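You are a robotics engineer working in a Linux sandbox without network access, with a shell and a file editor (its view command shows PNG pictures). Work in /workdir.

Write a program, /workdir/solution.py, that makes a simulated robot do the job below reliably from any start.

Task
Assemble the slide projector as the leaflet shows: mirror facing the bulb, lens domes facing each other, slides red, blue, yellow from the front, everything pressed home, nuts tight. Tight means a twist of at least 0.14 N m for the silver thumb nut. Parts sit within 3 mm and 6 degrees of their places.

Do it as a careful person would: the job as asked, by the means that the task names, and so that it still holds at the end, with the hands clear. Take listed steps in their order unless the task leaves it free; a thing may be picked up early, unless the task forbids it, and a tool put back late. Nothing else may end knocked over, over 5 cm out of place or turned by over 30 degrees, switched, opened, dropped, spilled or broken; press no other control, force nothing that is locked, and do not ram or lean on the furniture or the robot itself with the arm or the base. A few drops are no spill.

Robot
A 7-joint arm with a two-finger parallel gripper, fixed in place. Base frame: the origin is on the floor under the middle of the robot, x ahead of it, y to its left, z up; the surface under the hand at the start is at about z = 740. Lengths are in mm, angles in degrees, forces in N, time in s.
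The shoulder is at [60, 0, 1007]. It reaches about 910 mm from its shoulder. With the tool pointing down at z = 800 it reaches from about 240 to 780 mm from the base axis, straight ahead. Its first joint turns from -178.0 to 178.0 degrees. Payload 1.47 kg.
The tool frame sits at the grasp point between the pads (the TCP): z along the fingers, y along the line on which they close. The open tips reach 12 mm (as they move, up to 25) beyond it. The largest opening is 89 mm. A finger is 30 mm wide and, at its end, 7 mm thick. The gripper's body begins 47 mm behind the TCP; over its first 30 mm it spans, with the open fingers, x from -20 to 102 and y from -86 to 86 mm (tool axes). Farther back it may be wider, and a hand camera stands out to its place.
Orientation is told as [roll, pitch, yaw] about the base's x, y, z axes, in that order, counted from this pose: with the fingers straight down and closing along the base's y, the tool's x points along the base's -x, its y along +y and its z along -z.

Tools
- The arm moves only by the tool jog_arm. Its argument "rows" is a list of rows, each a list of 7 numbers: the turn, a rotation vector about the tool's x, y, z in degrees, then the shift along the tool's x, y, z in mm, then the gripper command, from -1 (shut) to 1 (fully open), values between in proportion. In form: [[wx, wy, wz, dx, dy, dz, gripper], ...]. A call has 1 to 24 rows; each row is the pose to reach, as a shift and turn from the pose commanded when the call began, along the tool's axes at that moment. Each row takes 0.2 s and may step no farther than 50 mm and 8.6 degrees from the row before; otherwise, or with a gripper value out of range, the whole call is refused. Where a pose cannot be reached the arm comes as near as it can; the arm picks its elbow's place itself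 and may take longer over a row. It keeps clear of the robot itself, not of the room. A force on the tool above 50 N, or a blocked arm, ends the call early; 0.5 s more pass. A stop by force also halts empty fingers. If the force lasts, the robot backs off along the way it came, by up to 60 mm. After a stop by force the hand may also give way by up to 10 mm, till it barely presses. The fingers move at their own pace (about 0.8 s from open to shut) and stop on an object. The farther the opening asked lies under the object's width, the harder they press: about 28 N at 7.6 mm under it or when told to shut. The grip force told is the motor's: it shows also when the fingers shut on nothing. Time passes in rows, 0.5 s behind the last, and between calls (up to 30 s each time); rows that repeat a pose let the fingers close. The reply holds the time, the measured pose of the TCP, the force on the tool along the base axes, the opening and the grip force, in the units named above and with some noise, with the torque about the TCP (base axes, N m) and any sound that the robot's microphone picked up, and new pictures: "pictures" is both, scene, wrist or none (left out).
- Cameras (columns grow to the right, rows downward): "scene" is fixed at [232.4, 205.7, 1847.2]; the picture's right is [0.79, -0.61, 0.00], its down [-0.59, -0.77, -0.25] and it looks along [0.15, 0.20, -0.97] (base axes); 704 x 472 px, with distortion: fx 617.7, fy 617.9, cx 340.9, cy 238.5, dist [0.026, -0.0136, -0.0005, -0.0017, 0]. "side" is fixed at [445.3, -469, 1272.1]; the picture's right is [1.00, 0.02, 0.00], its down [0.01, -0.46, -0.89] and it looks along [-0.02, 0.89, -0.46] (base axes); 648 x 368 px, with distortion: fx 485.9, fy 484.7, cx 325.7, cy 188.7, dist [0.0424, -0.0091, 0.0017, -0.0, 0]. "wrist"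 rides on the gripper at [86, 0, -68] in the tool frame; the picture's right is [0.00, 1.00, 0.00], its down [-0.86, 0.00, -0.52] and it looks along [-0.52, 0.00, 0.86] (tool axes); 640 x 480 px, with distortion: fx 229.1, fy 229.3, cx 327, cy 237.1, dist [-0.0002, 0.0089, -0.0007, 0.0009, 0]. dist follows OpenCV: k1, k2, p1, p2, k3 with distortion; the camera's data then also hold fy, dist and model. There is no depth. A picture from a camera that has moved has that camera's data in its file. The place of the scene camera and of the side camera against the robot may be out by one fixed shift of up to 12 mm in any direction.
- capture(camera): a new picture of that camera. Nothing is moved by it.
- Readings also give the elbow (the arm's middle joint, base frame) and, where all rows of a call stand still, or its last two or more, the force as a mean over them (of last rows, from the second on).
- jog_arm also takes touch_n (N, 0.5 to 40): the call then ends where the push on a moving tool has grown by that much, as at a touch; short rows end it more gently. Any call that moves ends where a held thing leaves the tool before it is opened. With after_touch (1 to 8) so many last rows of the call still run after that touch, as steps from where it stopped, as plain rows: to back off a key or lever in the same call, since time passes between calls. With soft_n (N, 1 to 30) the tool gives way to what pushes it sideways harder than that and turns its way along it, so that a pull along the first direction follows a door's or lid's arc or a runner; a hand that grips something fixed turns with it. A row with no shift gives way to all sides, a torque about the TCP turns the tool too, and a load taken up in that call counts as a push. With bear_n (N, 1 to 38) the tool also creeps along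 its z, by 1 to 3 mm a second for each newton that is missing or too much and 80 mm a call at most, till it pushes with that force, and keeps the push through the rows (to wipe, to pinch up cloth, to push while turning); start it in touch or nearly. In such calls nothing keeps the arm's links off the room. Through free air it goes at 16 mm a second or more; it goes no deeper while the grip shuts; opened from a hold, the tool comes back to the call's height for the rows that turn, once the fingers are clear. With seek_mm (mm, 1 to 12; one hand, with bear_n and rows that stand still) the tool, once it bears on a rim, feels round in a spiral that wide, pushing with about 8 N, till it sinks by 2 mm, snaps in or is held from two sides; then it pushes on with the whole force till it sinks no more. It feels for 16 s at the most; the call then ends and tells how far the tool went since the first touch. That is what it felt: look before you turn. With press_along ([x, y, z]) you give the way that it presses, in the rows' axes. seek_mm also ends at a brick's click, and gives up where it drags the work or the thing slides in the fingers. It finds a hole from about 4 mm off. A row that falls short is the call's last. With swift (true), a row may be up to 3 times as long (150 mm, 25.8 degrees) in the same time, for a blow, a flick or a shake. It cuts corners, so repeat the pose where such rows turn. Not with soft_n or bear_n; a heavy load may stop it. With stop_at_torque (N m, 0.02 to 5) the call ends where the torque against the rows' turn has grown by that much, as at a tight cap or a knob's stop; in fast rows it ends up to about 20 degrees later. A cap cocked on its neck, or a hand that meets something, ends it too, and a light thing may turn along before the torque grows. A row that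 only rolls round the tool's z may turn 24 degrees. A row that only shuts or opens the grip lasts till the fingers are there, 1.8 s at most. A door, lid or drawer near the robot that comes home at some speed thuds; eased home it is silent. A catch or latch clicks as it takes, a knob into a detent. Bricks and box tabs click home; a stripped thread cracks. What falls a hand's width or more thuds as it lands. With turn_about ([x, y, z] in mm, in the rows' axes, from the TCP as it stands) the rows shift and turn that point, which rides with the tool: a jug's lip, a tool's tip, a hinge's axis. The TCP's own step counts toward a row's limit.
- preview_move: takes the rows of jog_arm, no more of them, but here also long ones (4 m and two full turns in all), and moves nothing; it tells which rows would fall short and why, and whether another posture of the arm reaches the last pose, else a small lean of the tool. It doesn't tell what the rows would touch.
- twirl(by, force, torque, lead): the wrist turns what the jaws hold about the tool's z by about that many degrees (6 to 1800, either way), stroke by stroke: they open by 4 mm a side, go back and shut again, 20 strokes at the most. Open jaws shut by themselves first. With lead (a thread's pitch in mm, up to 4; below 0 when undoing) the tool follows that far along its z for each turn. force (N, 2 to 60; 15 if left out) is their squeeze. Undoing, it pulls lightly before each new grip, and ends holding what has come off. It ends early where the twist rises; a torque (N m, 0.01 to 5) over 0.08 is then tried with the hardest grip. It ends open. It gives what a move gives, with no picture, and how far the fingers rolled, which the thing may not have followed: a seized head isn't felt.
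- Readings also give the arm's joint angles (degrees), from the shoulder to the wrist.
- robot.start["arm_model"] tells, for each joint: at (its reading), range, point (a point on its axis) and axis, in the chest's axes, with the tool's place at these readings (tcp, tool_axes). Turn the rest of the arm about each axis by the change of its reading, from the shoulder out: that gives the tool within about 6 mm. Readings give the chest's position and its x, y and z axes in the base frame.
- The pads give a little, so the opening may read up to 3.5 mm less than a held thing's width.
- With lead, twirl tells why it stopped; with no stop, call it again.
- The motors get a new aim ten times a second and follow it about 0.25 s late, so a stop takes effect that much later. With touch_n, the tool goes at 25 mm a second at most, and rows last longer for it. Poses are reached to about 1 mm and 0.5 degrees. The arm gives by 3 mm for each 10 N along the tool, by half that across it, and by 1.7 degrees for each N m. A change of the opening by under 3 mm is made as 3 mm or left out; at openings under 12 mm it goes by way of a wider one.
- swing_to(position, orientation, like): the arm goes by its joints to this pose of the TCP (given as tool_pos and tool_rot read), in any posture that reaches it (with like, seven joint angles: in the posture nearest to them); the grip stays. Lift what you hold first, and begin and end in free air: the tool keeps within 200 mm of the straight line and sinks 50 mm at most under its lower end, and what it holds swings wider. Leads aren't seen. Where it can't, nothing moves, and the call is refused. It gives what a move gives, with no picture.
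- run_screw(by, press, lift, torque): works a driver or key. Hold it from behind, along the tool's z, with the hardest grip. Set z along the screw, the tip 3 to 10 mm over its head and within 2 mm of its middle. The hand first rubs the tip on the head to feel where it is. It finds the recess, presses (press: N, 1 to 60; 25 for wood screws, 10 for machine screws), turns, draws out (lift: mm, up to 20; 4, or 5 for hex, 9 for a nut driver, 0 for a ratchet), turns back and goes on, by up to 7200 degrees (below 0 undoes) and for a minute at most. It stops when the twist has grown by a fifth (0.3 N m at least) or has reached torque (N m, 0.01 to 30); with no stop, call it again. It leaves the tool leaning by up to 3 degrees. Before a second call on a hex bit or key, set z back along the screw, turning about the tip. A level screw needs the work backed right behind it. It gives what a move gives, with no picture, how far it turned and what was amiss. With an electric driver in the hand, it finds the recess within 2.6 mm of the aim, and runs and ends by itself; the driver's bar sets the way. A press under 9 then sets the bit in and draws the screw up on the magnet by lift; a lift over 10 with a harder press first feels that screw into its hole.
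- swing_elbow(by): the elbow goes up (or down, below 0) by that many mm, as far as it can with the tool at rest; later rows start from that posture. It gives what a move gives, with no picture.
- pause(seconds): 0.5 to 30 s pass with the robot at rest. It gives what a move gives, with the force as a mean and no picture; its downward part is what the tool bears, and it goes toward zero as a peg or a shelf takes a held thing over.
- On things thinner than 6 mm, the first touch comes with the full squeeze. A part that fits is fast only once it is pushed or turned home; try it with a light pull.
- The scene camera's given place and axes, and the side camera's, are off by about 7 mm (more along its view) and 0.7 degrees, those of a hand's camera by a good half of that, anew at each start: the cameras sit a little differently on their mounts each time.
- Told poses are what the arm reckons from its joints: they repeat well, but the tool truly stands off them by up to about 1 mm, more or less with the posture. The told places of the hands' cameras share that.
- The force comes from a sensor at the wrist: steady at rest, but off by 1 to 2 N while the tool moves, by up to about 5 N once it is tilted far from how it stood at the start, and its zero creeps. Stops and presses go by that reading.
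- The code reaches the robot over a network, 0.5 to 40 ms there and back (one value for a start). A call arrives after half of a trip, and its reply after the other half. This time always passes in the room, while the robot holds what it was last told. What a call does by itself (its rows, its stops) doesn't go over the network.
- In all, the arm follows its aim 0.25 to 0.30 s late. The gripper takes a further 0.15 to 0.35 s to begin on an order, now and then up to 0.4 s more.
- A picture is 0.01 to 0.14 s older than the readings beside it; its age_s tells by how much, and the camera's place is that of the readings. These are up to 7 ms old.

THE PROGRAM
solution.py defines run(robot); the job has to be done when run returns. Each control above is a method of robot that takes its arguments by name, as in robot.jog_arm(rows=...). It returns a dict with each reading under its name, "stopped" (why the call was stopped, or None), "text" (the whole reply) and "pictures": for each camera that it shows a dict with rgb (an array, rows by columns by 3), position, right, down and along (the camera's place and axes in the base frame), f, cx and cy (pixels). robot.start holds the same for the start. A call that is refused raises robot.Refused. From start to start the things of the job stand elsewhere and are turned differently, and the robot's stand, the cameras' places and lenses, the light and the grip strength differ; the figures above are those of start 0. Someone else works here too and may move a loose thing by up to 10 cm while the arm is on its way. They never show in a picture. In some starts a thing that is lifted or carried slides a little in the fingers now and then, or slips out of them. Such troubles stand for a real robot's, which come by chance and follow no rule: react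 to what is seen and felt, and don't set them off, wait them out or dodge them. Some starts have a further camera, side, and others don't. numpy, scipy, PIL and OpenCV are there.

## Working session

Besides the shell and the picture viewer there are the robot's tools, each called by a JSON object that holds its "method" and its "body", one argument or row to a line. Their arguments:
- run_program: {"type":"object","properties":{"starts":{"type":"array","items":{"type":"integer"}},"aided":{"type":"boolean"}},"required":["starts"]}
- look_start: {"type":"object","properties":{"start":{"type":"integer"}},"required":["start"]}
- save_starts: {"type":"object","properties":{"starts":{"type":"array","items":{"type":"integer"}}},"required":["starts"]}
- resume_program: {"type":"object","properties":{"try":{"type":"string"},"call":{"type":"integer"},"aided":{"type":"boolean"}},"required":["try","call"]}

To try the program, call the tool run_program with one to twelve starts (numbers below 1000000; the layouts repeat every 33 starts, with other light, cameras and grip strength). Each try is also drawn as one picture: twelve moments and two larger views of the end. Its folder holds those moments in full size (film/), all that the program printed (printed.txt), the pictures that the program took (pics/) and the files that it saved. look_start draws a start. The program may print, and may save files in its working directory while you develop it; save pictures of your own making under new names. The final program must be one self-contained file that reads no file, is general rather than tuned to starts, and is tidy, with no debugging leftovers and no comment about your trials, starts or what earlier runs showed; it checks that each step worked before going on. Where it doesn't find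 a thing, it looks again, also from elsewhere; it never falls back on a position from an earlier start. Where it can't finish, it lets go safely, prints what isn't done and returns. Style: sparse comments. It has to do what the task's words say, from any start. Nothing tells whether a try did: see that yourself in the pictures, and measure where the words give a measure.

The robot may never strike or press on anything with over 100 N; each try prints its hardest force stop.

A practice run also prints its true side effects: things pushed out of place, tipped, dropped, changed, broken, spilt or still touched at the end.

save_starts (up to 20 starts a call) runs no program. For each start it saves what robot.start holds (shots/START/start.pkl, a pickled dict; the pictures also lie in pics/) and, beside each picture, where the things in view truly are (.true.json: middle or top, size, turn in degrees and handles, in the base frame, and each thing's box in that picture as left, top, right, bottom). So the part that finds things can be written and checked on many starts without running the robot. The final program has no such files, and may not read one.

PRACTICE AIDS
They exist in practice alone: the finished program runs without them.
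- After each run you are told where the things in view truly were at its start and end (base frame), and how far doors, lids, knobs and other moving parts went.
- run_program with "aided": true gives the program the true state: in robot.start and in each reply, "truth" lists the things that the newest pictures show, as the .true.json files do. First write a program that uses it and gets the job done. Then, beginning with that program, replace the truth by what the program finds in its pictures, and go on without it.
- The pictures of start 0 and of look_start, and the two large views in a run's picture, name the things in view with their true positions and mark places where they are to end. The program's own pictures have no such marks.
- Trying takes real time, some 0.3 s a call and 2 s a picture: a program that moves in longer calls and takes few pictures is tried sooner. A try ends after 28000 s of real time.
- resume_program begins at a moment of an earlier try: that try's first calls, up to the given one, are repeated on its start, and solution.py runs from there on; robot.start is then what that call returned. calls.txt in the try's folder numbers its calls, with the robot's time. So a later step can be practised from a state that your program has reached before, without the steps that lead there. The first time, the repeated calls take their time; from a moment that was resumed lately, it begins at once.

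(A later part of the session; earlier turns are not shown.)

```bash
cd /workdir && cat src/e_arm.py src/f_steps.py src/b_models.py
```

```text
# ---------------------------------------------------------------- the arm

DOWN = np.diag([-1.0, 1, -1])
FULL_OPENING = 88.8
MAX_STRETCH = 645


def reading_pose(reading):
    return pose(reading['tool_pos'], Rotation.from_euler('xyz', reading['tool_rot'], degrees=True).as_matrix() @ DOWN)


def between(A, B, share):
    turn = rotvec(B[:3, :3] @ A[:3, :3].T)
    return pose(A[:3, 3] + share * (B[:3, 3] - A[:3, 3]), rot(turn, share) @ A[:3, :3])


def line(A, B, step=40.0, turn=7.5):
    """Evenly spaced poses after A up to B."""
    n = max(norm(B[:3, 3] - A[:3, 3]) / step, norm(rotvec(B[:3, :3] @ A[:3, :3].T)) / turn)
    n = max(1, int(np.ceil(n)))
    return [between(A, B, k / n) for k in range(1, n + 1)]


def wrist_of(T):
    return T[..., :3, 3] - 247 * T[..., :3, 2]


class Kinematics:
    def __init__(self, start):
        model = start['arm_model']
        chest = pose(start['chest position'], np.array(start['chest axes']).T)
        self.zero, self.limits = np.array(model['at']), np.array(model['range'])
        self.points, self.axes = apply(chest, model['point']), unit(np.array(model['axis']) @ chest[:3, :3].T)
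        self.tool = chest @ pose(model['tcp'], orthonormal(np.array(model['tool_axes']).T))
        self.shoulder = self.points[1]

    def forward(self, q):
        """The tool's pose, and a point and the axis of each joint."""
        R, t = np.eye(3), np.zeros(3)
        points, axes = np.empty((7, 3)), np.empty((7, 3))
        for i, angle in enumerate(q - self.zero):
            points[i], axes[i] = R @ self.points[i] + t, R @ self.axes[i]
            R = R @ rot(self.axes[i], angle)
            t = points[i] - R @ self.points[i]
        return pose(t, R) @ self.tool, points, axes

    def bearing(self, point):
        return heading(point - self.shoulder)

    def stretch(self, T):
        """The least distance from shoulder to wrist with the tool at T."""
        rel, z = wrist_of(T) - self.shoulder, T[..., :3, 2]
        return np.hypot((rel * z).sum(-1), norm(np.cross(rel, z), axis=-1) - 76)

    def roll(self, T):
        """About the last joint's angle with the tool at T."""
        x, z = T[..., :3, 0], T[..., :3, 2]
        return wrap(self.bearing(wrist_of(T)) - heading(x + z * x[..., 2:] / (1.001 - z[..., 2:])))

    def strain(self, T, rise=0):
        """A quick measure of how awkward tool poses are for the arm."""
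        stretch = np.maximum(self.stretch(T), self.stretch(shifted(T, rise * Z)))
        tilt = np.degrees(np.arccos(np.clip(-T[..., 2, 2], -1, 1)))
        cost = (tilt / 25) ** 2 + (np.maximum(stretch - 610, 0) / 25) ** 2 + (self.roll(T) / 150) ** 6
        return np.where((stretch > MAX_STRETCH) | (tilt > 80), np.inf, cost)

    def posture(self, T, near=0):
        """Rough joint angles for a tool pose with the elbow up, the last one within half a turn of `near`."""
        roll = np.clip(near + wrap(self.roll(T) - near), -160, 160)
        return np.array([self.bearing(wrist_of(T)), 30, 0, 95, 0, 50, roll])

    def solve(self, T, seed=None):
        """Joint angles for a tool pose, elbow up and clear of the limits, or None."""
        if self.stretch(T) > MAX_STRETCH:
            return None
        q = self.posture(T) if seed is None else seed
        low, high = self.limits[:, 0] + 6, self.limits[:, 1] - 6
        low[3] = 28
        for i in range(40):
            now, points, axes = self.forward(q)
            turn = cv2.Rodrigues(T[:3, :3] @ now[:3, :3].T)[0][:, 0]
            error = np.r_[T[:3, 3] - now[:3, 3], 200 * turn]
            if norm(error) < 0.5 and i > 6:
                return q
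            J = np.vstack([np.cross(axes, now[:3, 3] - points).T, 200 * axes.T])
            inverse = J.T @ np.linalg.inv(J @ J.T + 30 * np.eye(6))
            wish = -q * [0, 0, 0.4, 0, 0.1, 0, 0] * (i < 6)
            step = np.degrees(inverse @ error) + wish - inverse @ J @ wish
            q = np.clip(q + step * min(1, 25 / max(np.abs(step).max(), 1e-9)), low, high)
        return None


class Arm:
    def __init__(self, robot):
        self.robot, self.reading = robot, robot.start
        self.kin = Kinematics(robot.start)
        self.opening, self.snapped = FULL_OPENING, False

    @property
    def T(self):
        return reading_pose(self.reading)

    @property
    def joints(self):
        return np.array(self.reading['joint angles'])

    @property
    def width(self):
        return self.reading['grip_width']

    @property
    def force(self):
        return np.array(self.reading['contact_force'])

    @property
    def holds_something(self):
        return self.width > self.opening + (3 if self.opening else 1)

    def call(self, name, **arguments):
        self.reading = getattr(self.robot, name)(**arguments)
        self.snapped |= any(line.startswith('heard') and 'snap' in line for line in self.reading['text'].splitlines())
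        return self.reading['stopped']

    def follow(self, path, origin=None, **options):
        """Runs through tool poses, reckoned from `origin` or the measured pose. Returns why it was stopped."""
        path = list(path)
        while path:
            here, origin = self.T if origin is None else origin, None
            rows, last = [], np.zeros(6)
            grip = float(np.clip(2 * self.opening / FULL_OPENING - 1, -1, 1))
            while path and len(rows) < 24 and norm(last[:3]) < 120:
                rel = inv(here) @ path[0]
                step = np.r_[rotvec(rel[:3, :3]), rel[:3, 3]] - last
                excess = max(norm(step[:3]) / 8.4, norm(step[3:]) / 49)
                last = last + step / (1 if excess <= 1 else np.ceil(excess))
                rows.append([*map(float, last), grip])
                if excess <= 1:
                    path.pop(0)
            stopped = self.call('jog_arm', rows=rows, **options)
            if stopped:
                return stopped
            miss = untwist(inv(here @ twist(np.roll(last, 3))) @ self.T)
            if path and (norm(miss[:3]) > 20 or norm(miss[3:]) > 7):
                return 'the arm fell short'
        return None

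    def move(self, T, step=40.0, **options):
        return self.follow(line(self.T, T, step), **options)

    def lift_elbow(self):
        """Brings the elbow back up if it has drifted to one side."""
        joints = self.kin.solve(self.T)
        sag = 0 if joints is None else self.kin.forward(joints)[1][3, 2] - self.kin.forward(self.joints)[1][3, 2]
        log('sag', round(sag), self.joints.round()) if sag > 25 else None
        return self.call('swing_elbow', by=float(sag)) if sag > 25 else None

    def grip(self, opening):
        self.opening = opening
        return self.follow([self.T])

    def descend(self, goal, heights, touch):
        """Sinks through the heights over a pose until a touch, averaging out the servo error on the first three."""
        origin = self.T
        for k, height in enumerate(heights[:3], 2):
            T = shifted(goal, height * Z)
            stopped = self.follow(line(origin, T, 5), origin, touch_n=touch)
            if stopped:
                return stopped
            origin = between(T, self.T, 1 / k)
        return self.follow([shifted(goal, height * Z) for height in heights[3:]], origin, touch_n=touch)

    def bear(self, force, aside=(0, 0, 0), **options):
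        """Pushes straight down with a force."""
        return self.follow([shifted(self.T, aside)] * 6, bear_n=force, press_along=(-self.T[2, :3]).tolist(), **options)


# ---------------------------------------------------------------- the leaflet's steps

class Step:
    """Where a part belongs on its host, how far it runs in after first meeting it, and the push it gets."""

    def __init__(self, name, host, place, R, run, push):
        self.name, self.host, self.seat, self.run, self.push = name, host, pose(place, R), run, push

    def place(self, world):
        return world[self.host].T @ self.seat

    def is_met(self, world, T, above=0):
        """Whether a part at T sits in its place, or up to some way above it."""
        off = inv(self.place(world)) @ T
        off[2, 3] -= np.clip(off[2, 3], 0, above)
        facing = 1 if self.name in ROUND else abs(off[0, 0]) if self.name in TWO_WAY else off[0, 0]
        return norm(off[:3, 3]) < 2.5 and min(off[2, 2], facing) > np.cos(np.radians(5))


STEPS = [
    Step('bulb', 'bed', (SOCKET_X, 0, 29.3), UPRIGHT, 10, 15),
    Step('knob', 'bed', (PIN_X, PIN_Y, 24), UPRIGHT, 11, 12),
    Step('mirror', 'bed', (MIRROR_X, 0, 25.6), UPRIGHT, 26.5, 15),
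    Step('lens 1', 'bed', (REAR_LENS_X, 0, 25.6), UPRIGHT, 26.5, 15),
    Step('lens 2', 'bed', (FRONT_LENS_X, 0, 25.6), HALF_TURN, 26.5, 15),
    Step('filter', 'bed', (FILTER_X, 0, 25.6), UPRIGHT, 26.5, 15),
    Step('house', 'bed', (-76, 0, 19.7), UPRIGHT, 68, 15),
    Step('cowl', 'house', (CHIMNEY_X, 0, 86), UPRIGHT, 9, 12),
    Step('barrel', 'bed', (102, 0, 55.8), LYING, 20, 12),
    Step('strap', 'bed', (STUD_X, 0, 77), UPRIGHT, 19, 10),
    Step('nut 1', 'bed', (STUD_X, STUD_Y, 85), UPRIGHT, 5.5, 5),
    Step('nut 2', 'bed', (STUD_X, -STUD_Y, 85), UPRIGHT, 5.5, 5),
    Step('carrier', 'bed', (GATE_X, 0, 19.8), UPRIGHT, 11.2, 18),
    Step('red slide', 'carrier', (0, -SLIDE_PITCH, 17.3), UPRIGHT, 26, 5),
    Step('blue slide', 'carrier', (0, 0, 17.3), UPRIGHT, 26, 10),
    Step('yellow slide', 'carrier', (0, SLIDE_PITCH, 17.3), UPRIGHT, 26, 5),
]
SNAP_FITS, NUTS = ('bulb', 'knob', 'cowl'), ('nut 1', 'nut 2')
SNAP_FORCES = (10, 18, 25, 32, 38, 38, 38)
NUT_TORQUE, THREAD_PITCH, THREAD_RUN = 0.24, 0.8, 5.3
HOVER = 50


def free_racks(world, name):
    """The steps that would stand a plate or slide in an empty rack."""
    steps = [Step(name, board, rack, UPRIGHT, 14, 4) for board in BOARDS for rack in RACKS[board][0][1]
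             if name in RACKS[board][0][0]]
    return [step for step in steps if all(norm((step.place(world) - b.T)[:3, 3]) > 10 for b in world.without(name))]


def capped(make, z):
    """A dark upright solid with a bright top."""
    return [make('iron', (z[0], z[1] - 0.6)), make('steel', (z[1] - 0.6, z[1]))]


def channels(material, x, y, gap, span, z):
    """Two upright U profiles around (x, y) that take a plate 2 * gap thick and 2 * span wide."""
    solids = []
    for side in (-1, 1):
        end = y + side * span
        solids.append(solid(material, (x - gap - 2.85, x + gap + 2.85), (end, end + side * 2.85), z))
        solids += [solid(material, (x + s * gap, x + s * (gap + 2.85)), (end - side * 4.3, end), z)
                   for s in (-1, 1)]
    return solids


MIRROR_X, REAR_LENS_X, FILTER_X, FRONT_LENS_X = -139, -69, -41, -13
SOCKET_X, GATE_X, STUD_X, STUD_Y, PIN_X, PIN_Y = -104, 28, 93.9, 37, 140, -49
PLATE_RACKS = [(x, -85, 9) for x in (-95, -45, 5, 55)]
SLIDE_RACKS = [(x, -90, 9) for x in (-100, -60, -20)]
NUT_PEGS, STRAP_RACK = [(45, -95, 9), (98, -95, 9)], (0, -10, 17)
SLIDE_PITCH, CHIMNEY_X, LEAFLET_LEAN = 58, -28.2, 28
BOARD = solid('wood', 124.7, 134.7, (0, 9))


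def bed_shape():
    solids = [solid('iron', 159.6, 67.8, (0, 18)), solid('black', (-151, -0.8), 35.5, (18, 23)),
              rod('cream', 11.4, (23, 39), SOCKET_X), rod('hole', 6.6, (39, 39.05), SOCKET_X),
              rod('brass', 6.8, (18, 23.5), PIN_X, PIN_Y), rod('steel', 2.6, (23.5, 34.7), PIN_X, PIN_Y),
              solid('iron', (80, 108), 28, (18, 28), edges=False)]
    for x in (MIRROR_X, REAR_LENS_X, FILTER_X, FRONT_LENS_X):
        solids += channels('black', x, 0, 4.4, 28.4, (23, 51.3))
        solids += channels('steel', x, 0, 4.4, 28.4, (51.3, 51.9))
    for s in (-1, 1):
        solids += capped(lambda m, z: solid(m, (GATE_X + s * 8.5, GATE_X + s * 11.3), 39.7, z), (18, 30.8))
        solids += capped(lambda m, z: solid(m, (GATE_X - 8.5, GATE_X + 8.5), (s * 30.7, s * 33.5), z), (18, 25.3))
        solids += capped(lambda m, z: rod(m, 6.4, z, STUD_X, s * STUD_Y), (18, 77.2))
        solids.append(rod('steel', 2.9, (77.2, 95.8), STUD_X, s * STUD_Y))
        solids += [solid('iron', (80, 108), (s * y, s * 28), (y + 21, y + 28), edges=False) for y in (7, 14, 21, 27)]
    return Shape(solids)


def optics_board_shape():
    solids = [BOARD, rod('rack', 11.4, (9, 22.5), 102, -85)]
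    for x, y, _ in PLATE_RACKS:
        solids += channels('rack', x, y, 5, 29, (9, 23))
    return Shape(solids, 4)


def slides_board_shape():
    solids = [BOARD, solid('rack', (15.5, 44.5), (76, 104), (9, 18), edges=False)]
    solids += channels('rack', -95, 45, 9, 31, (9, 20))
    solids += [solid('rack', 19.8, (y - 3.8, y + 3.8), (9, 17)) for y in (-30, 10)]
    solids += [rod('rack', 2.2, (9, 17), x, y, edges=False) for x, y, _ in NUT_PEGS]
    for x, y, _ in SLIDE_RACKS:
        solids += channels('rack', x, y, 2, 25.8, (9, 22.5))
    return Shape(solids, 4)


def leaflet_shape():
    slope = np.tan(np.radians(LEAFLET_LEAN))
    sheet = [solid('paper', (slope * z, slope * z + 7), 212, (z, z + 11), edges=False) for z in range(2, 270, 11)]
    return Shape([solid('paper', (0, 190), 212, (0, 2))] + sheet, 8)


def plate_shape(material, faces, dome=()):
    """A framed glass standing on the origin; its mirror side or dome looks along +x."""
    solids = [solid(material, 3.8, 27.8, (0, 59.8))]
    solids += [solid('glass', (s * 3.8, s * 3.85), 22, (8.4, 52.4), 0) for s in faces]
    solids += [solid('glass', (x - 2, x), r, (30 - r, 30 + r), 0, edges=False) for x, r in dome]
    return Shape(solids, 2)


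def slide_shape(material):
    windows = [solid('glass', (s * 1.4, s * 1.45), 17, (13, 37), edges=False) for s in (-1, 1)]
    return Shape([solid(material, 1.4, 24.8, (0, 50))] + windows, 2)


def carrier_shape():
    solids = [solid('cream', 7.9, 29.7, (0, 13.5)), solid('cream', 7.9, 88.8, (13.5, 17))]
    for y in (-SLIDE_PITCH, 0, SLIDE_PITCH):
        solids += channels('cream', 0, y, 2.1, 25.5, (17, 43))
    return Shape(solids)


SHAPES = {
    'bed': bed_shape(),
    'board': Shape([BOARD], 4),
    'optics board': optics_board_shape(),
    'slides board': slides_board_shape(),
    'leaflet': leaflet_shape(),
    'hem': Shape([solid('paper', (0, 30), 210, (0, 2))], 8),
    'sheet': Shape([solid('paper', (0, 1), 210, (0, 297))], 8),
    'bulb': Shape([rod('brass', 6, (0, 11.5)), rod('brass', 9, (11.5, 17.9)), rod('cream', 11.65, (17.9, 49)),
                   rod('blue', 11.7, (49, 52)), rod('blue', 8, (52, 57), edges=False)], 1.5),
    'knob': Shape([rod('cream', 13.1, (0, 18.1))], 1.5),
    'mirror': plate_shape('black', (1,)),
    'lens': plate_shape('brass', (-1, 1), ((5.85, 19), (7.85, 14), (9.85, 7))),
    'filter': plate_shape('green', (-1, 1)),
    'house': Shape([solid('maroon', 77, 38.1, (0, 76.7)), rod('maroon', 16.8, (76.7, 93.5), CHIMNEY_X),
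                    rod('steel', 16.8, (93.5, 94.6), CHIMNEY_X), solid('black', (77, 77.1), 23, (12.7, 58.7), 0)]),
    'cowl': Shape([rod('black', 20.4, (0, 16)), rod('black', 12, (16, 20), edges=False)], 1.5),
    'barrel': Shape([rod('steel', 23.3, (-34.1, -22.5)), rod('black', 20.4, (-22.5, 6.6)),
                     rod('black', 24.9, (6.6, 34.1))], 2),
    'strap': Shape([solid('brass', 10.9, 45.9, (0, 7.9))]
                   + [rod('hole', 3.6, z, 0, y) for y in (-STUD_Y, STUD_Y) for z in ((7.9, 7.95), (-0.05, 0))], 1.5),
    'nut': Shape([rod('steel', 10.6, (3.8, 12.4)), rod('steel', 6, (0, 3.8), edges=False),
                  rod('hole', 3, (12.4, 12.45)), rod('hole', 3, (-0.05, 0))], 1.2),
    'carrier': carrier_shape(),
    'red slide': slide_shape('red'),
    'blue slide': slide_shape('blue'),
    'yellow slide': slide_shape('yellow'),
}
BOARDS = ('optics board', 'slides board')
FIXTURES = BOARDS + ('board', 'bed', 'leaflet', 'hem')
ROUND = ('bulb', 'knob', 'cowl', 'barrel', 'nut 1', 'nut 2')
SLIDES = ('red slide', 'blue slide', 'yellow slide')
PLATES = ('mirror', 'lens 1', 'lens 2', 'filter') + SLIDES
TWO_WAY = ('filter', 'strap', 'carrier') + SLIDES
RACKS = {
    'optics board': [(PLATES[:4], PLATE_RACKS)],
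    'slides board': [(SLIDES, SLIDE_RACKS), (('strap',), [STRAP_RACK])],
}
UPRIGHT, LYING, HALF_TURN = np.eye(3), rot(Y, 90), rot(Z, 180)
HOMES = {
    'bulb': ('optics board', [pose((102, -85, 11))]),
    'carrier': ('slides board', [pose((-95, 45, 9))]),
    'strap': ('slides board', [pose(STRAP_RACK)]),
    'nut': ('slides board', [pose(peg) for peg in NUT_PEGS]),
}
USUAL = {'bulb': [UPRIGHT, LYING], 'barrel': [LYING]}
FALLEN = {'barrel': [UPRIGHT, rot(Y, 180)], 'house': [rot(X, 90), rot(X, -90)], 'bulb': [], 'strap': [LYING],
          'mirror': [LYING, LYING.T], 'lens': [LYING, LYING.T], 'cowl': [LYING, rot(Y, 180)]}


def kind_of(name):
    return name.rstrip(' 12')


def attitudes(name, fallen=False):
    """The ways in which a part may rest."""
    return USUAL.get(name, [UPRIGHT]) + (FALLEN.get(kind_of(name), [LYING]) if fallen else [])


def shape_of(name):
    return SHAPES[kind_of(name)]
```

```bash
cd /workdir && cat src/g_plan.py
```

```text
# ---------------------------------------------------------------- grips and clearance

# Ways to pinch each part: closing direction, width, the point between the pads, and a handicap.
PINCHES = {
    'bulb': [(Y, 23.4, (0, 0, 42), 0), (Y, 23.4, (0, 0, 34), 0.3), (Y, 23.4, (0, 0, 22), 1.5),
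             (Z, 57, (0, 0, 28.5), 2), (Y, 12, (0, 0, -5), 3)],
    'knob': [(Y, 27.5, (0, 0, 13), 0)],
    'mirror': [(Y, 55.8, (0, 0, 50), 0), (X, 7.8, (0, 0, 54), 1)],
    'lens': [(Y, 55.8, (0, 0, 50), 0), (X, 7.8, (0, 0, 54), 2)],
    'filter': [(Y, 55.8, (0, 0, 50), 0), (X, 7.8, (0, 0, 54), 1)],
    'house': [(Y, 76.5, (-3, 0, 62), 0)] + [(Y, 76.5, (x, 0, 62), 2.5) for x in (-30, 25)]
             + [(rot(Z, a) @ X, 34, (CHIMNEY_X, 0, 89), 3 + abs(a) / 30) for a in range(-45, 46, 15)],
    'cowl': [(Y, 41, (0, 0, 12), 0)],
    'barrel': [(Z, 68, (0, 0, 0), 0), (Y, 50.5, (0, 0, 22), 0.3), (Y, 46.6, (0, 0, -28), 3)],
    'strap': [(X, 22, (0, y, 5), abs(y) / 60) for y in (-28, 0, 28)],
    'nut': [(Y, 21.6, (0, 0, 10), 0)],
    'carrier': [(Y, 73.6, (0, 0, 34), 0), (X, 9.9, (0, 29, 36), 1.5), (X, 9.9, (0, -29, 36), 1.5)],
    'slide': [(X, 3, (0, 0, 44), 0), (Y, 49.8, (0, 0, 42), 2)],
}
PICK_GAPS, PLACE_GAPS = (10, 6, 3.5), (4,)
TIP_HEIGHT = 1.4


class Hold:
    """A grip on a part: the tool's pose in the part's frame, and the least height of the tips over the ground."""

    def __init__(self, T, width, cost, floor=TIP_HEIGHT):
        self.T, self.width, self.cost, self.floor = T, width, cost, floor


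def weakness(shape, T, width, least=2.5, grain=2):
    """How poorly the pads bear on a shape with the tool at T."""
    pad = np.mgrid[-14:15:grain, :1, -37:0:grain].reshape(3, -1).T
    sunk = [apply(T, pad + (0, side * (width / 2 - 1), tip_length(width))) for side in (-1, 1)]
    depth = np.array([shape.depths(points).min(1) for points in sunk])
    touching = pad[(depth < min(depth.min() + 0.15, 0)).all(0)]
    if len(touching) < 3 or depth.min() < -1.8:
        return np.inf
    x, _, z = touching.mean(0)
    margin = min(15 - abs(x), -z, 9)
    if margin <= least or hand_shape(round(width + 8)).depths(apply(inv(T), shape.skin[::3])).min() < 1.5:
        return np.inf
    return 3 / norm(touching.std(0)) + 6 / margin


@lru_cache(None)
def holds(name, fine=False):
    """The grips that give the pads enough to bear on: the usual ones, or those and many odd ones all over the part."""
    shape, pinches, rng = shape_of(name), PINCHES[kind_of(name).split()[-1]], np.random.default_rng(0)
    found = list(holds(name)) if fine else []
    for closing, width, point, handicap in pinches:
        top = X if closing is Z else Z
        signs = (1,) if name in ROUND and closing is not Z else (1, -1)
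        leans = (0,) if closing is Z else range(-135, 136, 15)
        variants = [(lean, bite, aside, abs(aside) / 16) for lean in leans for bite in (-3, 0, 3, 6, 9, 13)
                    for aside in ((0, 8) if 0 < abs(lean) < 75 else (0,))]
        if fine:
            variants = rng.uniform((leans[0], -3, -28, 2), (leans[-1], 24, 28, 2), (2400 // len(pinches), 4))
        for lean, bite, aside, oddness in variants:
            z = rot(closing, lean) @ -top
            x = np.cross(closing, z)
            upward = x if x @ top >= 0 else -x
            T = pose(point + z * (bite - tip_length(width)) + aside * upward, np.c_[x, closing, z])
            cost = handicap + oddness + weakness(shape, T, width)
            found += [Hold(T @ pose(R=rot(Z, 90 - 90 * sign)), width, cost) for sign in signs if cost < np.inf]
    return found


def skimming_holds(space, name, source, fine):
    """Grips on a part that lies low, with the finger tips right down at the ground."""
    found, floor = [], -0.4 if name in SLIDES else 1
    for hold in holds(name, fine):
        lack = floor - space.height(source @ hold.T, hold.width) if abs(source[2, :3] @ hold.T[:3, 1]) < 0.3 else 0
        if 0 < lack < 25:
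            T = inv(source) @ shifted(source @ hold.T, lack * Z)
            found.append(Hold(T, hold.width, 4 + weakness(shape_of(name), T, hold.width, 1, 1), floor - 0.1))
    return [hold for hold in found if hold.cost < np.inf]


def likenesses(name, T):
    """The poses in which a part looks the same as at T."""
    angles = range(0, 360, 15) if name in ROUND else (0, 180) if name in TWO_WAY else (0,)
    return np.array([T @ pose(R=rot(Z, a)) for a in angles])


class Space:
    """The room that the known bodies leave to the hand."""

    def __init__(self, world, kin, *without):
        self.world, self.kin = world, kin
        points = np.concatenate([apply(b.T, b.shape.skin) for b in world.without(*without)] + [np.zeros((1, 3))])
        self.points = np.float32(points[points[:, 2] > world.ground(points, -1) + 2.5])

    def gap(self, shape, T, limit=12):
        """The distance from a shape at T to the nearest body, up to the limit."""
        near = self.points[self.points[:, 2] > apply(T, shape.corners)[:, 2].min() - limit]
        local = (near - np.float32(T[:3, 3])) @ np.float32(T[:3, :3])
        local = local[(np.abs(local - shape.middle) < shape.size / 2 + limit).all(1)]
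        return shape.depths(local).min(initial=limit)

    def height(self, T, width):
        """How far the hand is over the ground."""
        hand = hand_shape(round(width))
        corners = apply(T, (hand.centre[:, None] + CUBE * hand.half[:, None]).reshape(-1, 3))
        return (corners[:, 2] - self.world.ground(corners)).min()

    def snags(self, T):
        """How often the hand has failed at about this pose."""
        return sum(norm((T - S)[:3, 3]) < 8 and abs(T[:3, 1] @ S[:3, 1]) > 0.8 for S in self.world.snags)

    def rate(self, T, hold, rise, gaps):
        """The cost of coming down to T with open fingers, and the best opening for it."""
        best = (np.inf, None)
        for gap in gaps:
            opening = min(hold.width + 2 * gap, FULL_OPENING)
            room = gap * all(self.height(T, width) >= hold.floor for width in (hold.width, opening))
            for up, width in ((0, opening), (0, hold.width), (12, opening), (25, opening), (45, opening)):
                if room > 1.2:
                    room = min(room, self.gap(hand_shape(round(width)), shifted(T, up * Z), gap))
            if room > 1.2 and 4 / room < best[0]:
                best = (4 / room, opening)
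            if room >= gap:
                break
        if best[1] and any(self.kin.solve(shifted(T, up * Z)) is None for up in (0, rise)):
            return np.inf, None
        return best[0] + 1.5 * self.snags(T), best[1]

    def best(self, hold, poses, rise, gaps, bound=np.inf):
        """The cheapest of a part's poses for a grip: cost, that pose and the opening."""
        best, strains = (bound, None, None), self.kin.strain(poses @ hold.T, rise)
        for i in np.argsort(strains):
            if strains[i] + 4 / gaps[0] >= best[0]:
                break
            cost, opening = self.rate(poses[i] @ hold.T, hold, rise, gaps)
            if strains[i] + cost < best[0]:
                best = (strains[i] + cost, poses[i], opening)
        return best


class Goal:
    """Poses that a part may be taken to, the height from which it comes down, and whether the tool must be plumb."""

    def __init__(self, poses, rise=HOVER, plumb=False):
        self.poses, self.rise, self.plumb = poses, rise, plumb


class Plan:
    """A move of a part; `rack` is the step that puts it into a rack, if it goes to one."""

    def __init__(self, cost, hold, source, opening, target):
        self.cost, self.hold, self.source, self.opening, self.target = cost, hold, source, opening, target
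        self.rack = None


class Picking:
    """The ways to pick up a part that lies at `source`."""

    def __init__(self, space, name, source, fine=False):
        self.space, self.name, self.source = space, name, source
        self.sources = likenesses(name, source) if name in ROUND else source[None]
        self.holds = holds(name, fine)
        if name not in ROUND and (fine or abs(source[2, 2]) < 0.7):
            self.holds = self.holds + skimming_holds(space, name, source, fine)
        self.tools = np.array([hold.T for hold in self.holds])[:, None]
        self.least = space.kin.strain(self.sources @ self.tools, HOVER).min(1) + [hold.cost for hold in self.holds]
        self.pick = lru_cache(None)(self.pick)

    def pick(self, hold):
        """The cost of a grip, the part's pose for it and the opening; no opening if the part is in the way itself."""
        cost, source, opening = self.space.best(hold, self.sources, HOVER, PICK_GAPS, 30)
        if opening and abs((source @ hold.T)[2, 1]) > 0.14:
            passing = [apply(inv(hold.T), shape_of(self.name).skin - up * source[2, :3]) for up in (5, 10, 15, 25, 40)]
            if hand_shape(round(opening)).depths(np.concatenate(passing)).min() < 1:
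                opening = None
        return cost, source, opening

    def move(self, goal, bound=40):
        """The best plan for taking the part to a goal, or None."""
        least, best = self.least + self.space.kin.strain(goal.poses @ self.tools, goal.rise).min(1), None
        least[goal.plumb & (self.tools[:, 0, 2, 2] > -0.999)] = np.inf
        for i in np.argsort(least):
            if least[i] + 1.4 >= bound:
                break
            hold = self.holds[i]
            pick, source, opening = self.pick(hold)
            if opening:
                place, target, _ = self.space.best(hold, goal.poses, goal.rise, PLACE_GAPS, bound - hold.cost - pick)
                if target is not None:
                    bound = hold.cost + pick + place
                    best = Plan(bound, hold, source, opening, target)
        return best

    def detour(self, goal=None, bound=np.inf):
        """A move to a rack or a free place from which the part can be taken on to the goal, or None."""
        for poses, rack in shelters(self.space, self.name, self.source[:3, 3]):
            plans = [self.move(Goal(likenesses(self.name, T) if self.name in ROUND else T[None])) for T in poses]
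            best = None
            for first in sorted(filter(None, plans), key=lambda plan: plan.cost):
                cost = first.cost / 2
                if goal:
                    second = Picking(self.space, self.name, first.target).move(goal, min(bound - cost, 40))
                    cost += second.cost if second else np.inf
                if cost < bound:
                    best, bound, first.rack = first, cost, rack
            if best:
                return best
        return None

    def escape(self):
        """A move after which the part can be stood up, else one to any open place as it lies now, or None."""
        space, name, here = self.space, self.name, self.source[:3, 3]
        standing = [T for poses, _ in shelters(space, name, here) for T in poses if T[2, 2] > 0.9]
        plan = self.detour(Goal(np.array(standing))) if standing else None
        for poses in itertools.islice(parkings(space, name, self.source[:3, :3], here), 1, 5):
            plan = plan or self.move(Goal(poses))
        return plan


def shelters(space, name, near):
    """Where a part may wait, best first: its possible poses at each place, and the step if that is a rack."""
    world = space.world
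    for step in free_racks(world, name):
        yield np.array([step.place(world) @ pose(R=R) for R in (UPRIGHT, HALF_TURN)]), step
    for R in attitudes(name, True):
        if R is not UPRIGHT or name not in PLATES + ('bulb',):
            yield from ((poses, None) for poses in itertools.islice(parkings(space, name, R, near), 6))


def parkings(space, name, R, near):
    """For open places within easy reach, the poses in which a part turned by R stands free there."""
    world, shape, shoulder = space.world, shape_of(name), space.kin.shoulder * (1, 1, 0)
    grid = np.mgrid[-800:800:15, -800:800:15, :1].reshape(3, -1).T + shoulder
    awkward = np.abs(norm(grid - shoulder, axis=1) - 490) - 120
    room = cKDTree(space.points[:, :2]).query(grid[:, :2])[0]
    merit = np.minimum(room - shape.reach, 70) - 0.12 * norm((grid - near)[:, :2], axis=1) - np.maximum(awkward, 0) / 2
    free = (awkward < 180) & (room > shape.size.min() / 2 + 10)
    free &= world.on_table(grid, 25) & (world.ground(grid) < BED_Z)
    yaws, used = [0] if name in ROUND and abs(R[2, 2]) > 0.9 else range(0, 360, 30), []
    for place in grid[free][np.argsort(-merit[free])][:600]:
        if all(norm(place - other) > 60 for other in used):
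            poses = [world.resting(name, rot(Z, yaw) @ R, place, world.ground(place)) for yaw in yaws]
            poses = [T for T in poses
                     if world.on_table(apply(T, shape.corners), 12).all() and space.gap(shape, T) >= 10]
            if poses:
                used.append(place)
                yield np.array(poses)


def shove(space, body, length=30):
    """The tool poses between which the shut fingers push a part into more open room, or None."""
    world, hand, skin = space.world, hand_shape(0), apply(body.T, body.shape.skin[::3])

    def merit(angle):
        rooms = [space.gap(body.shape, shifted(body.T, far * rot(Z, angle) @ X), 15) for far in (6, 12, 18, length)]
        return 3 * min(rooms + [2]) + rooms[-1]

    heights = np.arange(skin[:, 2].min() + 1, skin[:, 2].max() - 1, 2)
    for angle in sorted(range(0, 360, 15), key=merit, reverse=True)[:12]:
        way, outward = rot(Z, angle) @ X, rot(Z, space.kin.bearing(body.middle))
        if not world.on_table(body.middle + length * way, 30):
            continue
        for tilt, height, yaw in itertools.product((0, 25), heights, (90, -90, 0, 180)):
            R = outward @ rot(Y, -tilt) @ outward.T @ rot(Z, angle + yaw) @ DOWN
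            T = pose(np.r_[body.middle[:2], height] - tip_length(0) * R[:, 2], R)
            while hand.depths(apply(inv(T), skin)).min() < 2.5:
                T = shifted(T, -2 * way)
            path = [shifted(T, by) for by in (HOVER * Z, 15 * Z, *np.outer(range(0, length + 1, 5), way))]
            if (all(space.height(P, 0) > 0.5 and space.gap(hand, P) > 1.2 for P in path) and not space.snags(T)
                    and all(space.kin.strain(P, HOVER) < 4 for P in (T, path[-1]))):
                return T, path[-1]
    return None


def route(space, start, joints, goal, width, load=None):
    """Tool poses from start to goal, over a height at which hand and load stay clear, or None."""
    kin, shapes = space.kin, [(hand_shape(round(width)), np.eye(4))] + ([load] if load else [])

    def raised(T, z):
        up = shifted(T, Z * max(0, z - T[2, 3]))
        for _ in range(30):
            if kin.stretch(up) < max(MAX_STRETCH - 12, kin.stretch(T)) + 0.5:
                break
            up = shifted(up, 4 * unit((kin.shoulder - up[:3, 3]) * (1, 1, 0)))
        return up

    def room(T):
        return min(space.gap(shape, T @ at, 15) for shape, at in shapes)

    tightest = max(min(room(start), room(goal)) - 1, 2)
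    for seed, z in itertools.product((joints, kin.posture(start, joints[6])), (0, 880, 920, 960, 1000, 1050)):
        first, last = raised(start, z), raised(goal, z)
        a, b = kin.solve(first, seed), kin.solve(last)
        if a is None or b is None:
            continue
        change = untwist(inv(first) @ last)
        if norm(change[:3]) < 150 and norm(change[3:]) < 30 and abs(a - b)[6] < 90:
            middle = line(first, last, 15, 4)
        else:
            middle = [kin.forward(q)[0] for q in np.linspace(a, b, int(np.abs(b - a).max() / 1.5) + 2)[1:-1]] + [last]
        lowest = min(start[2, 3], goal[2, 3]) - 25
        if all(T[2, 3] > lowest and room(T) >= (15 if z else tightest) for T in middle[::2]):
            return line(start, first) * (first is not start) + thinned(first, middle) + line(last, goal)
    return None


def thinned(start, poses):
    kept = [start]
    for T, following in zip(poses, poses[1:]):
        step = untwist(inv(kept[-1]) @ following)
        if norm(step[:3]) > 46 or norm(step[3:]) > 8:
            kept.append(T)
    return kept[1:] + poses[-1:]


def fingertip_pose(kin, point, R):
    """The most upright tool pose, rolled much as R, that sets the shut tips' lowest edge on a point, or None."""
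    upright, across, rated = aligning(R[:, 2], -Z) @ R, rot(Z, kin.bearing(point)) @ -Y, []
    for tilt, roll in itertools.product(range(0, 50, 8), range(-90, 91, 30)):
        R = rot(across, tilt) @ upright @ rot(Z, roll)
        edge = np.r_[np.clip(-20 * R[2, :2], -1, 1) * (15, 7), tip_length(0)]
        T = pose(point - R @ edge, R)
        rated.append((kin.strain(T, 30) + tilt / 4 + abs(roll) / 90, T))
    return next((T for _, T in sorted(rated, key=lambda r: r[0]) if kin.solve(shifted(T, 30 * Z)) is not None), None)


def viewpoint(space, point, distance, roll, width=FULL_OPENING):
    """A clear tool pose from which the hand camera sees a point, the camera `roll` round from the far side."""
    outward = rot(Z, space.kin.bearing(point))
    for farther, tilt in itertools.product((0, 40, 90), (0, 12, 24, 36, 48)):
        R = outward @ rot(Y, -tilt) @ rot(Z, 180 + roll) @ DOWN
        T = pose(point - R @ (30, 0, distance + farther), R)
        if (space.kin.stretch(T) < MAX_STRETCH - 10 and space.gap(hand_shape(round(width)), T, 25) >= 25
                and space.kin.solve(T) is not None):
            return T
    return None
```

```bash
cd /workdir && cat src/c_view.py && cat dev/dbg.py dev/base.py dev/slide.py dev/lg.sh
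```

```text
# ---------------------------------------------------------------- pictures

FLAT = (30, 30, 0.2, 0.1, 0.1, 20)
RACKED = (2, 2, 0.3, 1, 1, 2)
STILL = (8, 8, 0.3, 0.8, 0.8, 6)
LOOSE = (30, 30, 4, 6, 6, 20)


def tip_length(width):
    """How far the finger tips reach beyond the TCP at an opening."""
    return np.sqrt(55 ** 2 - (width / 2 - 9) ** 2) - 30


def finger_solids(width):
    h, tip, solids = width / 2, tip_length(width), []
    for s in (-1, 1):
        solids += [solid('black', 15, (s * h, s * (h + 7)), (tip - 39, tip)),
                   solid('black', 8, (s * (h + 7), s * (h + 13)), (tip - 39, tip - 7)),
                   solid('black', 15, (s * h, s * (h + 17)), (tip - 70, tip - 39)),
                   solid('black', 10, (s * (h + 10), s * (h + 30)), (tip - 70, tip - 48)),
                   solid('black', 10, (s * (h + 10), s * (h + 42)), (tip - 88, tip - 60))]
    return solids


@lru_cache(None)
def hand_shape(width):
    return Shape(finger_solids(width) + [
        solid('black', 25, 52, (-90, -47)), solid('black', 38, 52, (-190, -90)), solid('black', 55, 55, (-320, -190)),
        solid('black', (-57, -25), 22, (-120, -78)), solid('black', (68, 106), 18, (-92, -50)),
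        solid('black', (35, 75), 18, (-125, -76))], 30)


class Body:
    """A shape at a pose. `play` is how far that pose may be off along and about the axes of `frame`."""

    def __init__(self, name, T, play=FLAT, frame=None, shape=None):
        self.name, self.T, self.play = name, T, np.array(play, float)
        self.shape = shape or shape_of(name)
        self.frame = pose(self.middle) if frame is None else frame
        self.guess, self.change = T, np.zeros(6)

    @property
    def middle(self):
        return apply(self.T, self.shape.middle)

    def nudge(self, change):
        self.change = self.change + change
        self.T = self.frame @ twist(self.change) @ inv(self.frame) @ self.guess


def to_lab(rgb):
    lab = cv2.cvtColor(np.clip(rgb / 255, 0, 1).astype(np.float32).reshape(-1, 1, 3), cv2.COLOR_RGB2Lab)
    return lab.reshape(rgb.shape) * np.float32([1, 1.3, 1.3])


def sample(image, uv):
    flat = uv.reshape(-1, 2)
    padded = np.zeros((len(flat) // 256 + 1, 256, 2), np.float32)
    padded.reshape(-1, 2)[:len(flat)] = flat
    values = cv2.remap(image, padded, None, cv2.INTER_LINEAR, borderMode=cv2.BORDER_REPLICATE)
    return values.reshape(-1, *image.shape[2:])[:len(flat)].reshape(uv.shape[:-1] + image.shape[2:])


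class Camera:
    """What is learnt about a camera: its offset from the told place, and the light it sees."""

    def __init__(self):
        self.offset, self.light = np.eye(4), np.ones(3)


class View:
    def __init__(self, picture, camera, tool=None, width=0):
        self.rgb, self.camera, self.tool, self.width = picture['rgb'], camera, tool, width
        self.picture = picture  # DEV
        axes = np.array([picture['right'], picture['down'], picture['along']]).T
        self.told = pose(picture['position'], orthonormal(axes))
        self.slack = np.eye(4)
        self.focal = np.array([picture['f'], picture.get('fy', picture['f'])])
        self.centre = np.array([picture['cx'], picture['cy']])
        self.dist = np.array(picture.get('dist', np.zeros(5)), float)

    @property
    def T(self):
        return self.told @ self.camera.offset @ self.slack

    @property
    def eye(self):
        return self.T[:3, 3]

    @cached_property
    def lab(self):
        return cv2.GaussianBlur(to_lab(self.rgb), (0, 0), 0.6)

    def project(self, points):
        local = apply(inv(self.T), points)
        depth = np.maximum(local[..., 2], 1)
        x, y = np.clip(local[..., 0] / depth, -3, 3), np.clip(local[..., 1] / depth, -3, 3)
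        k1, k2, p1, p2 = self.dist[:4]
        r2 = x * x + y * y
        scale = 1 + r2 * (k1 + r2 * k2) + 2 * (p1 * y + p2 * x)
        return np.stack([x * scale + p2 * r2, y * scale + p1 * r2], -1) * self.focal + self.centre, depth

    def rays(self, uv):
        flat = ((np.asarray(uv, float) - self.centre) / self.focal).reshape(-1, 1, 2)
        xy = cv2.undistortPoints(flat, np.eye(3), self.dist)[:, 0]
        return np.c_[xy, np.ones(len(xy))] @ self.T[:3, :3].T

    def on_plane(self, uv, z):
        rays = self.rays(uv)
        return self.eye + rays * ((z - self.eye[2]) / np.minimum(rays[:, 2], -1e-3))[:, None]

    @cached_property
    def clear(self):
        """1 where the picture is not covered by the hand."""
        h, w = self.rgb.shape[:2]
        mask = np.zeros((h, w), np.uint8)
        if self.tool is not None:
            for centre, half, *_ in finger_solids(self.width):
                uv = self.project(apply(self.tool, centre + CUBE * half))[0]
                cv2.fillConvexPoly(mask, cv2.convexHull(np.int32(np.round(uv))), 1)
            mask = cv2.dilate(mask, np.ones((7, 7), np.uint8))
            mask[int(0.79 * h):] = 1
        mask[:4] = mask[-4:] = mask[:, :4] = mask[:, -4:] = 1
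        return np.float32(1 - mask)

    def shows(self, body):
        return sample(self.clear, self.project(apply(body.T, body.shape.patches[0][:60]))[0]).mean() > 0.25

    def trace(self, targets, bodies, floor=TABLE_Z):
        """Casts rays at the targets: share of the way to the first hit, its material and shade."""
        rays = targets - self.eye
        t = np.where(rays[:, 2] < 0, (floor - 0.5 - self.eye[2]) / np.minimum(rays[:, 2], -1e-6), 1e6)
        material, up = np.full(len(rays), MATERIAL['table']), np.ones(len(rays))
        directions = unit(rays)
        for body in bodies:
            to_body = body.middle - self.eye
            along = directions @ to_body
            near = np.flatnonzero(to_body @ to_body - along * np.abs(along) < body.shape.reach ** 2)
            if len(near):
                hit, m, normal = body.shape.cast(apply(inv(body.T), self.eye), rays[near] @ body.T[:3, :3])
                first = hit < t[near]
                i = near[first]
                t[i], material[i], up[i] = hit[first], m[first], normal[first] @ body.T[2, :3]
        return t, material, 0.68 + 0.32 * np.clip(up, -0.5, 1)


class Outline:
    """The edges of a body that show in a view, with the colours due on either side."""

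    def __init__(self, body, view, others):
        self.body, self.view = body, view
        P, tangent, out = body.shape.edges(apply(inv(body.T), view.eye))
        R, scene = body.T[:3, :3], [body] + [b for b in others if b.name != body.name]
        world = apply(body.T, P)
        uv, depth = view.project(world)
        across = np.cross(tangent @ R.T, unit(world - view.eye))
        keep = np.flatnonzero((sample(view.clear, uv) > 0.99) & (depth > 25) & (norm(across, axis=1) > 0.2))
        keep = keep[view.trace(world[keep] + 0.05 * out[keep] @ R.T, scene, TABLE_Z - 4)[0] > 1 - 1.0 / depth[keep]]
        self.points, self.tangent = P[keep], tangent[keep]
        step = unit(across[keep]) * (depth[keep] / view.focal[0])[:, None]
        self.sides, colours = [], []
        for side in (-1, 1):
            _, material, shade = view.trace(world[keep] + side * 1.2 * step, scene)
            self.sides.append(material)
            colours.append(COLOURS[material] * shade[:, None])
        self.step = step @ R
        self.change = to_lab(colours[1]) - to_lab(colours[0]) if len(keep) else np.zeros((0, 3))

    def locate(self):
        """Image places of the edge points, and the normals there."""
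        view, T = self.view, self.body.T
        uv, _ = view.project(apply(T, self.points))
        along = unit(view.project(apply(T, self.points + 0.3 * self.tangent))[0] - uv)
        normal = along[:, ::-1] * (1, -1)
        side = ((view.project(apply(T, self.points + self.step))[0] - uv) * normal).sum(1)
        return uv, normal * np.where(side < 0, -1, 1)[:, None]

    def slopes(self, normal):
        """How the edge points move along their normals with the camera, the body and the view."""
        view, frame = self.view, self.body.frame
        world = apply(self.body.T, self.points)
        local = apply(inv(view.T), world)
        across = normal * view.focal / local[:, 2:]
        by_point = np.c_[across, -(across * local[:, :2]).sum(1) / local[:, 2]]
        by_camera = -np.c_[by_point, np.radians(np.cross(local, by_point))]
        by_point = by_point @ view.T[:3, :3].T @ frame[:3, :3]
        by_turn = np.radians(np.cross(apply(inv(frame), world) - self.body.change[:3], by_point))
        return np.c_[by_camera, by_point, by_turn, by_camera]

    def measure(self, reach):
        """For each edge point: normal, distance in pixels to the picture's edge, and weight."""
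        uv, normal = self.locate()
        offsets = np.arange(-reach - 1.5, reach + 1.6, 0.5)
        line = uv[:, None] + offsets[:, None] * normal[:, None]
        aside = normal[:, None, ::-1] * (1, -1)
        profile = sum(sample(self.view.lab, line + k * aside) for k in (-1, 0, 1)) / 3
        slope = profile[:, 2:] - profile[:, :-2]
        size = norm(slope, axis=2)
        signed = np.einsum('nkc,nc->nk', slope, unit(self.change))
        distinct = (self.sides[0] != self.sides[1]) & (norm(self.change, axis=1) > 8)
        response = np.where(distinct[:, None], size * np.clip(0.4 + signed / (size + 1e-6), 0, 1), 0.7 * size)
        mid, before, after = response[:, 1:-1], response[:, :-2], response[:, 2:]
        peaks = np.sqrt(mid) * ((mid >= before) & (mid > after)) * np.exp(-(offsets[2:-2] / reach) ** 2)
        n, k = np.arange(len(uv)), peaks.argmax(1)
        curve = np.minimum(before[n, k] + after[n, k] - 2 * mid[n, k], -1e-6)
        miss = offsets[2:-2][k] + np.clip(0.25 * (before[n, k] - after[n, k]) / curve, -0.25, 0.25)
        strength = mid[n, k] * (peaks[n, k] > 0)
        return normal, miss, strength ** 2 / (strength ** 2 + 9)


import pickle, time, os, json
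np.set_printoptions(precision=2, suppress=True, linewidth=200, legacy='1.25')
KEPT, CALLS = [], [0]
LOG = open('log.txt', 'w')
def log(*a):
    print(f'[{CALLS[0]}]', *a, file=LOG, flush=True)
def keep(tag, views, world):
    if not views: return
    d = dict(tag=tag, table=world.table, offset=views[0].camera.offset, bodies={b.name: b.T for b in world.without()},
             views=[dict(pic=v.picture, T=v.tool, w=v.width) for v in views])
    KEPT.append(0)
    pickle.dump(d, open(f'k{len(KEPT):03d}_{tag.replace(" ", "_")}.pkl', 'wb'))
_call = Arm.call
def call(self, name, **a):
    r = _call(self, name, **a)
    CALLS[0] += 1
    if CALLS[0] > 1800: os._exit(3)
    extra = [l for l in self.reading['text'].split('\n') if not l.startswith(('t:', 'tool_', 'contact_f', 'mean force', 'wrist_t', 'grip_w', 'finger_f', 'joint', 'elbow', 'chest', 'stopped in row')) and l.strip()]
    if extra or r and 'as was asked' not in r:
        log('   >>', r, extra)
    return r
Arm.call = call
def trial(job, step, goal):
    pass
def mark(job, step):
    w = job.world
    pickle.dump(dict(call=CALLS[0], table=w.table, hosts=w.hosts, bodies={b.name: b.T for b in w.without()}, offset=job.camera.offset,
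                     bearing=job.bearing, done=job.done, lost=job.lost, opening=job.arm.opening), open(f'state_{step.name.replace(" ", "_")}.pkl', 'wb'))
def resume(path, only=None):
    def survey(job):
        d = pickle.load(open('/workdir/runs/' + path, 'rb'))
        job.world = World(d['table'], [Body(n, T) for n, T in d['bodies'].items()])
        job.world.hosts, job.camera.offset, job.bearing, job.done, job.lost = d['hosts'], d['offset'], d['bearing'], d['done'], d['lost']
        job.arm.opening = d['opening']; CALLS[0] = d['call']
        STEPS[:] = [s for s in STEPS if s.name not in job.done][:only]
    Job.survey = survey
import sys,pickle,json,os,glob,time
sys.path.insert(0,'/workdir/dev')
exec(compile(''.join(open(f).read() for f in sorted(glob.glob('/workdir/src/*.py'))),'/tmp/all.py','exec'))
open('/tmp/all.py','w').write(''.join(open(f).read() for f in sorted(glob.glob('/workdir/src/*.py'))))
from PIL import Image
from mont import mont
from tr import truth
np.set_printoptions(precision=2,suppress=True,linewidth=170)
def load(st,run='009'):
    cam=Camera(); return [View(x['pic'],cam,x['T'],x['w']) for x in pickle.load(open(f'/workdir/runs/{run}_start{st}/shots.pkl','rb'))]
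NAMES={'bed':'bed','mirror':'mirror','lens':'condenser','filter':'filter','house':'house','carrier':'carrier','red slide':'red glass','blue slide':'blue glass','yellow slide':'yellow glass','barrel':'barrel','strap':'strap','bulb':'bulb','cowl':'cowl','knob':'knob','nut':'nut'}
def err(b,st):
    k=NAMES.get(b.name.rstrip(' 12'))
    if not k: return np.r_[b.middle,heading(b.T[:3,0])].round(0)
    t=min((x for x in truth(st) if k in x['name']),key=lambda x:norm(b.middle-x['centre']))
    ax=b.T[:3,2] if k=='barrel' else b.T[:3,0]
    return np.r_[b.middle-t['centre'],wrap(heading(ax)-t['yaw']),angle_between(b.T[:3,2],Z),t['tilt']].round(1)
def overlay(v,B,s=2,names=None,box=None):
    im=cv2.resize(v.rgb,None,fx=s,fy=s,interpolation=cv2.INTER_CUBIC); im=(255*(im/255)**0.8).astype('u1'); allu=[]
    for b in B:
        if names and b.name not in names: continue
        o=Outline(b,v,B)
        if not len(o.points): continue
        uv,_=o.locate(); allu.append(uv)
        for u in (uv+.5)*s-.5: cv2.circle(im,tuple(np.int32(np.round(u*16))),12,(255,0,255),-1,cv2.LINE_AA,4)
    if box:
        c=np.concatenate(allu) if allu else np.array([[320,240]]); c=(c.min(0)+c.max(0))/2*s
        return Image.fromarray(im).crop((int(c[0]-box[0]/2),int(c[1]-box[1]/2),int(c[0]+box[0]/2),int(c[1]+box[1]/2)))
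    return Image.fromarray(im)
def kept(path):
    d=pickle.load(open(glob.glob('/workdir/runs/'+path)[0],'rb')); cam=Camera(); cam.offset=d['offset']; W=World(d['table'])
    for n,T in d['bodies'].items(): W.put(Body(n,T))
    return [View(x['pic'],cam,x['T'],x['w']) for x in d['views']],W
def state(path):
    d=pickle.load(open('/workdir/runs/'+path,'rb')); W=World(d['table'],[Body(n,T) for n,T in d['bodies'].items()]); W.hosts=d['hosts']
    st=int(path.split('start')[1].split('/')[0])%33
    return W,Kinematics(pickle.load(open(f'/workdir/shots/{st}/start.pkl','rb')))
def tilt(T): return round(angle_between(T[:3,2],-Z))
exec(open('/workdir/dev/base.py').read())
ims=[]
for a in sys.argv[1:]:
    run,name,k=a.split(':')
    f=sorted(glob.glob(f'/workdir/runs/{run}/k???_{name}_slide_aim.pkl'))[int(k)]; V,W=kept(f[len('/workdir/runs/'):]); v=V[0]; b=W[name+' slide']
    print(a,apply(inv(v.tool),b.middle).round(1),angle_between(b.T[:3,2],-v.tool[:3,2]).round(1))
    c=v.project(b.middle)[0]*4
    for im in (Image.fromarray(v.rgb).resize((2560,1920),Image.BICUBIC).point(lambda x:255*(x/255)**0.65),overlay(v,W.without('leaflet'),4,names=[b.name])): ims.append(im.crop((int(c[0]-70),620,int(c[0]+70),1320)))
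out=Image.new('RGB',(140*len(ims),700))
for i,im in enumerate(ims): out.paste(im,(140*i,0))
out.save('/tmp/o.png')
#!/bin/bash
# usage: lg.sh run pattern
grep -E "${2:-==|TROUBLE|JAM|STOP|DROP|aside|find|>> (stop|the)}" /workdir/runs/$1/log.txt | grep -v -E "stops so far|torque asked" | sed -E 's/ +/ /g' | cut -c1-${3:-150}
```

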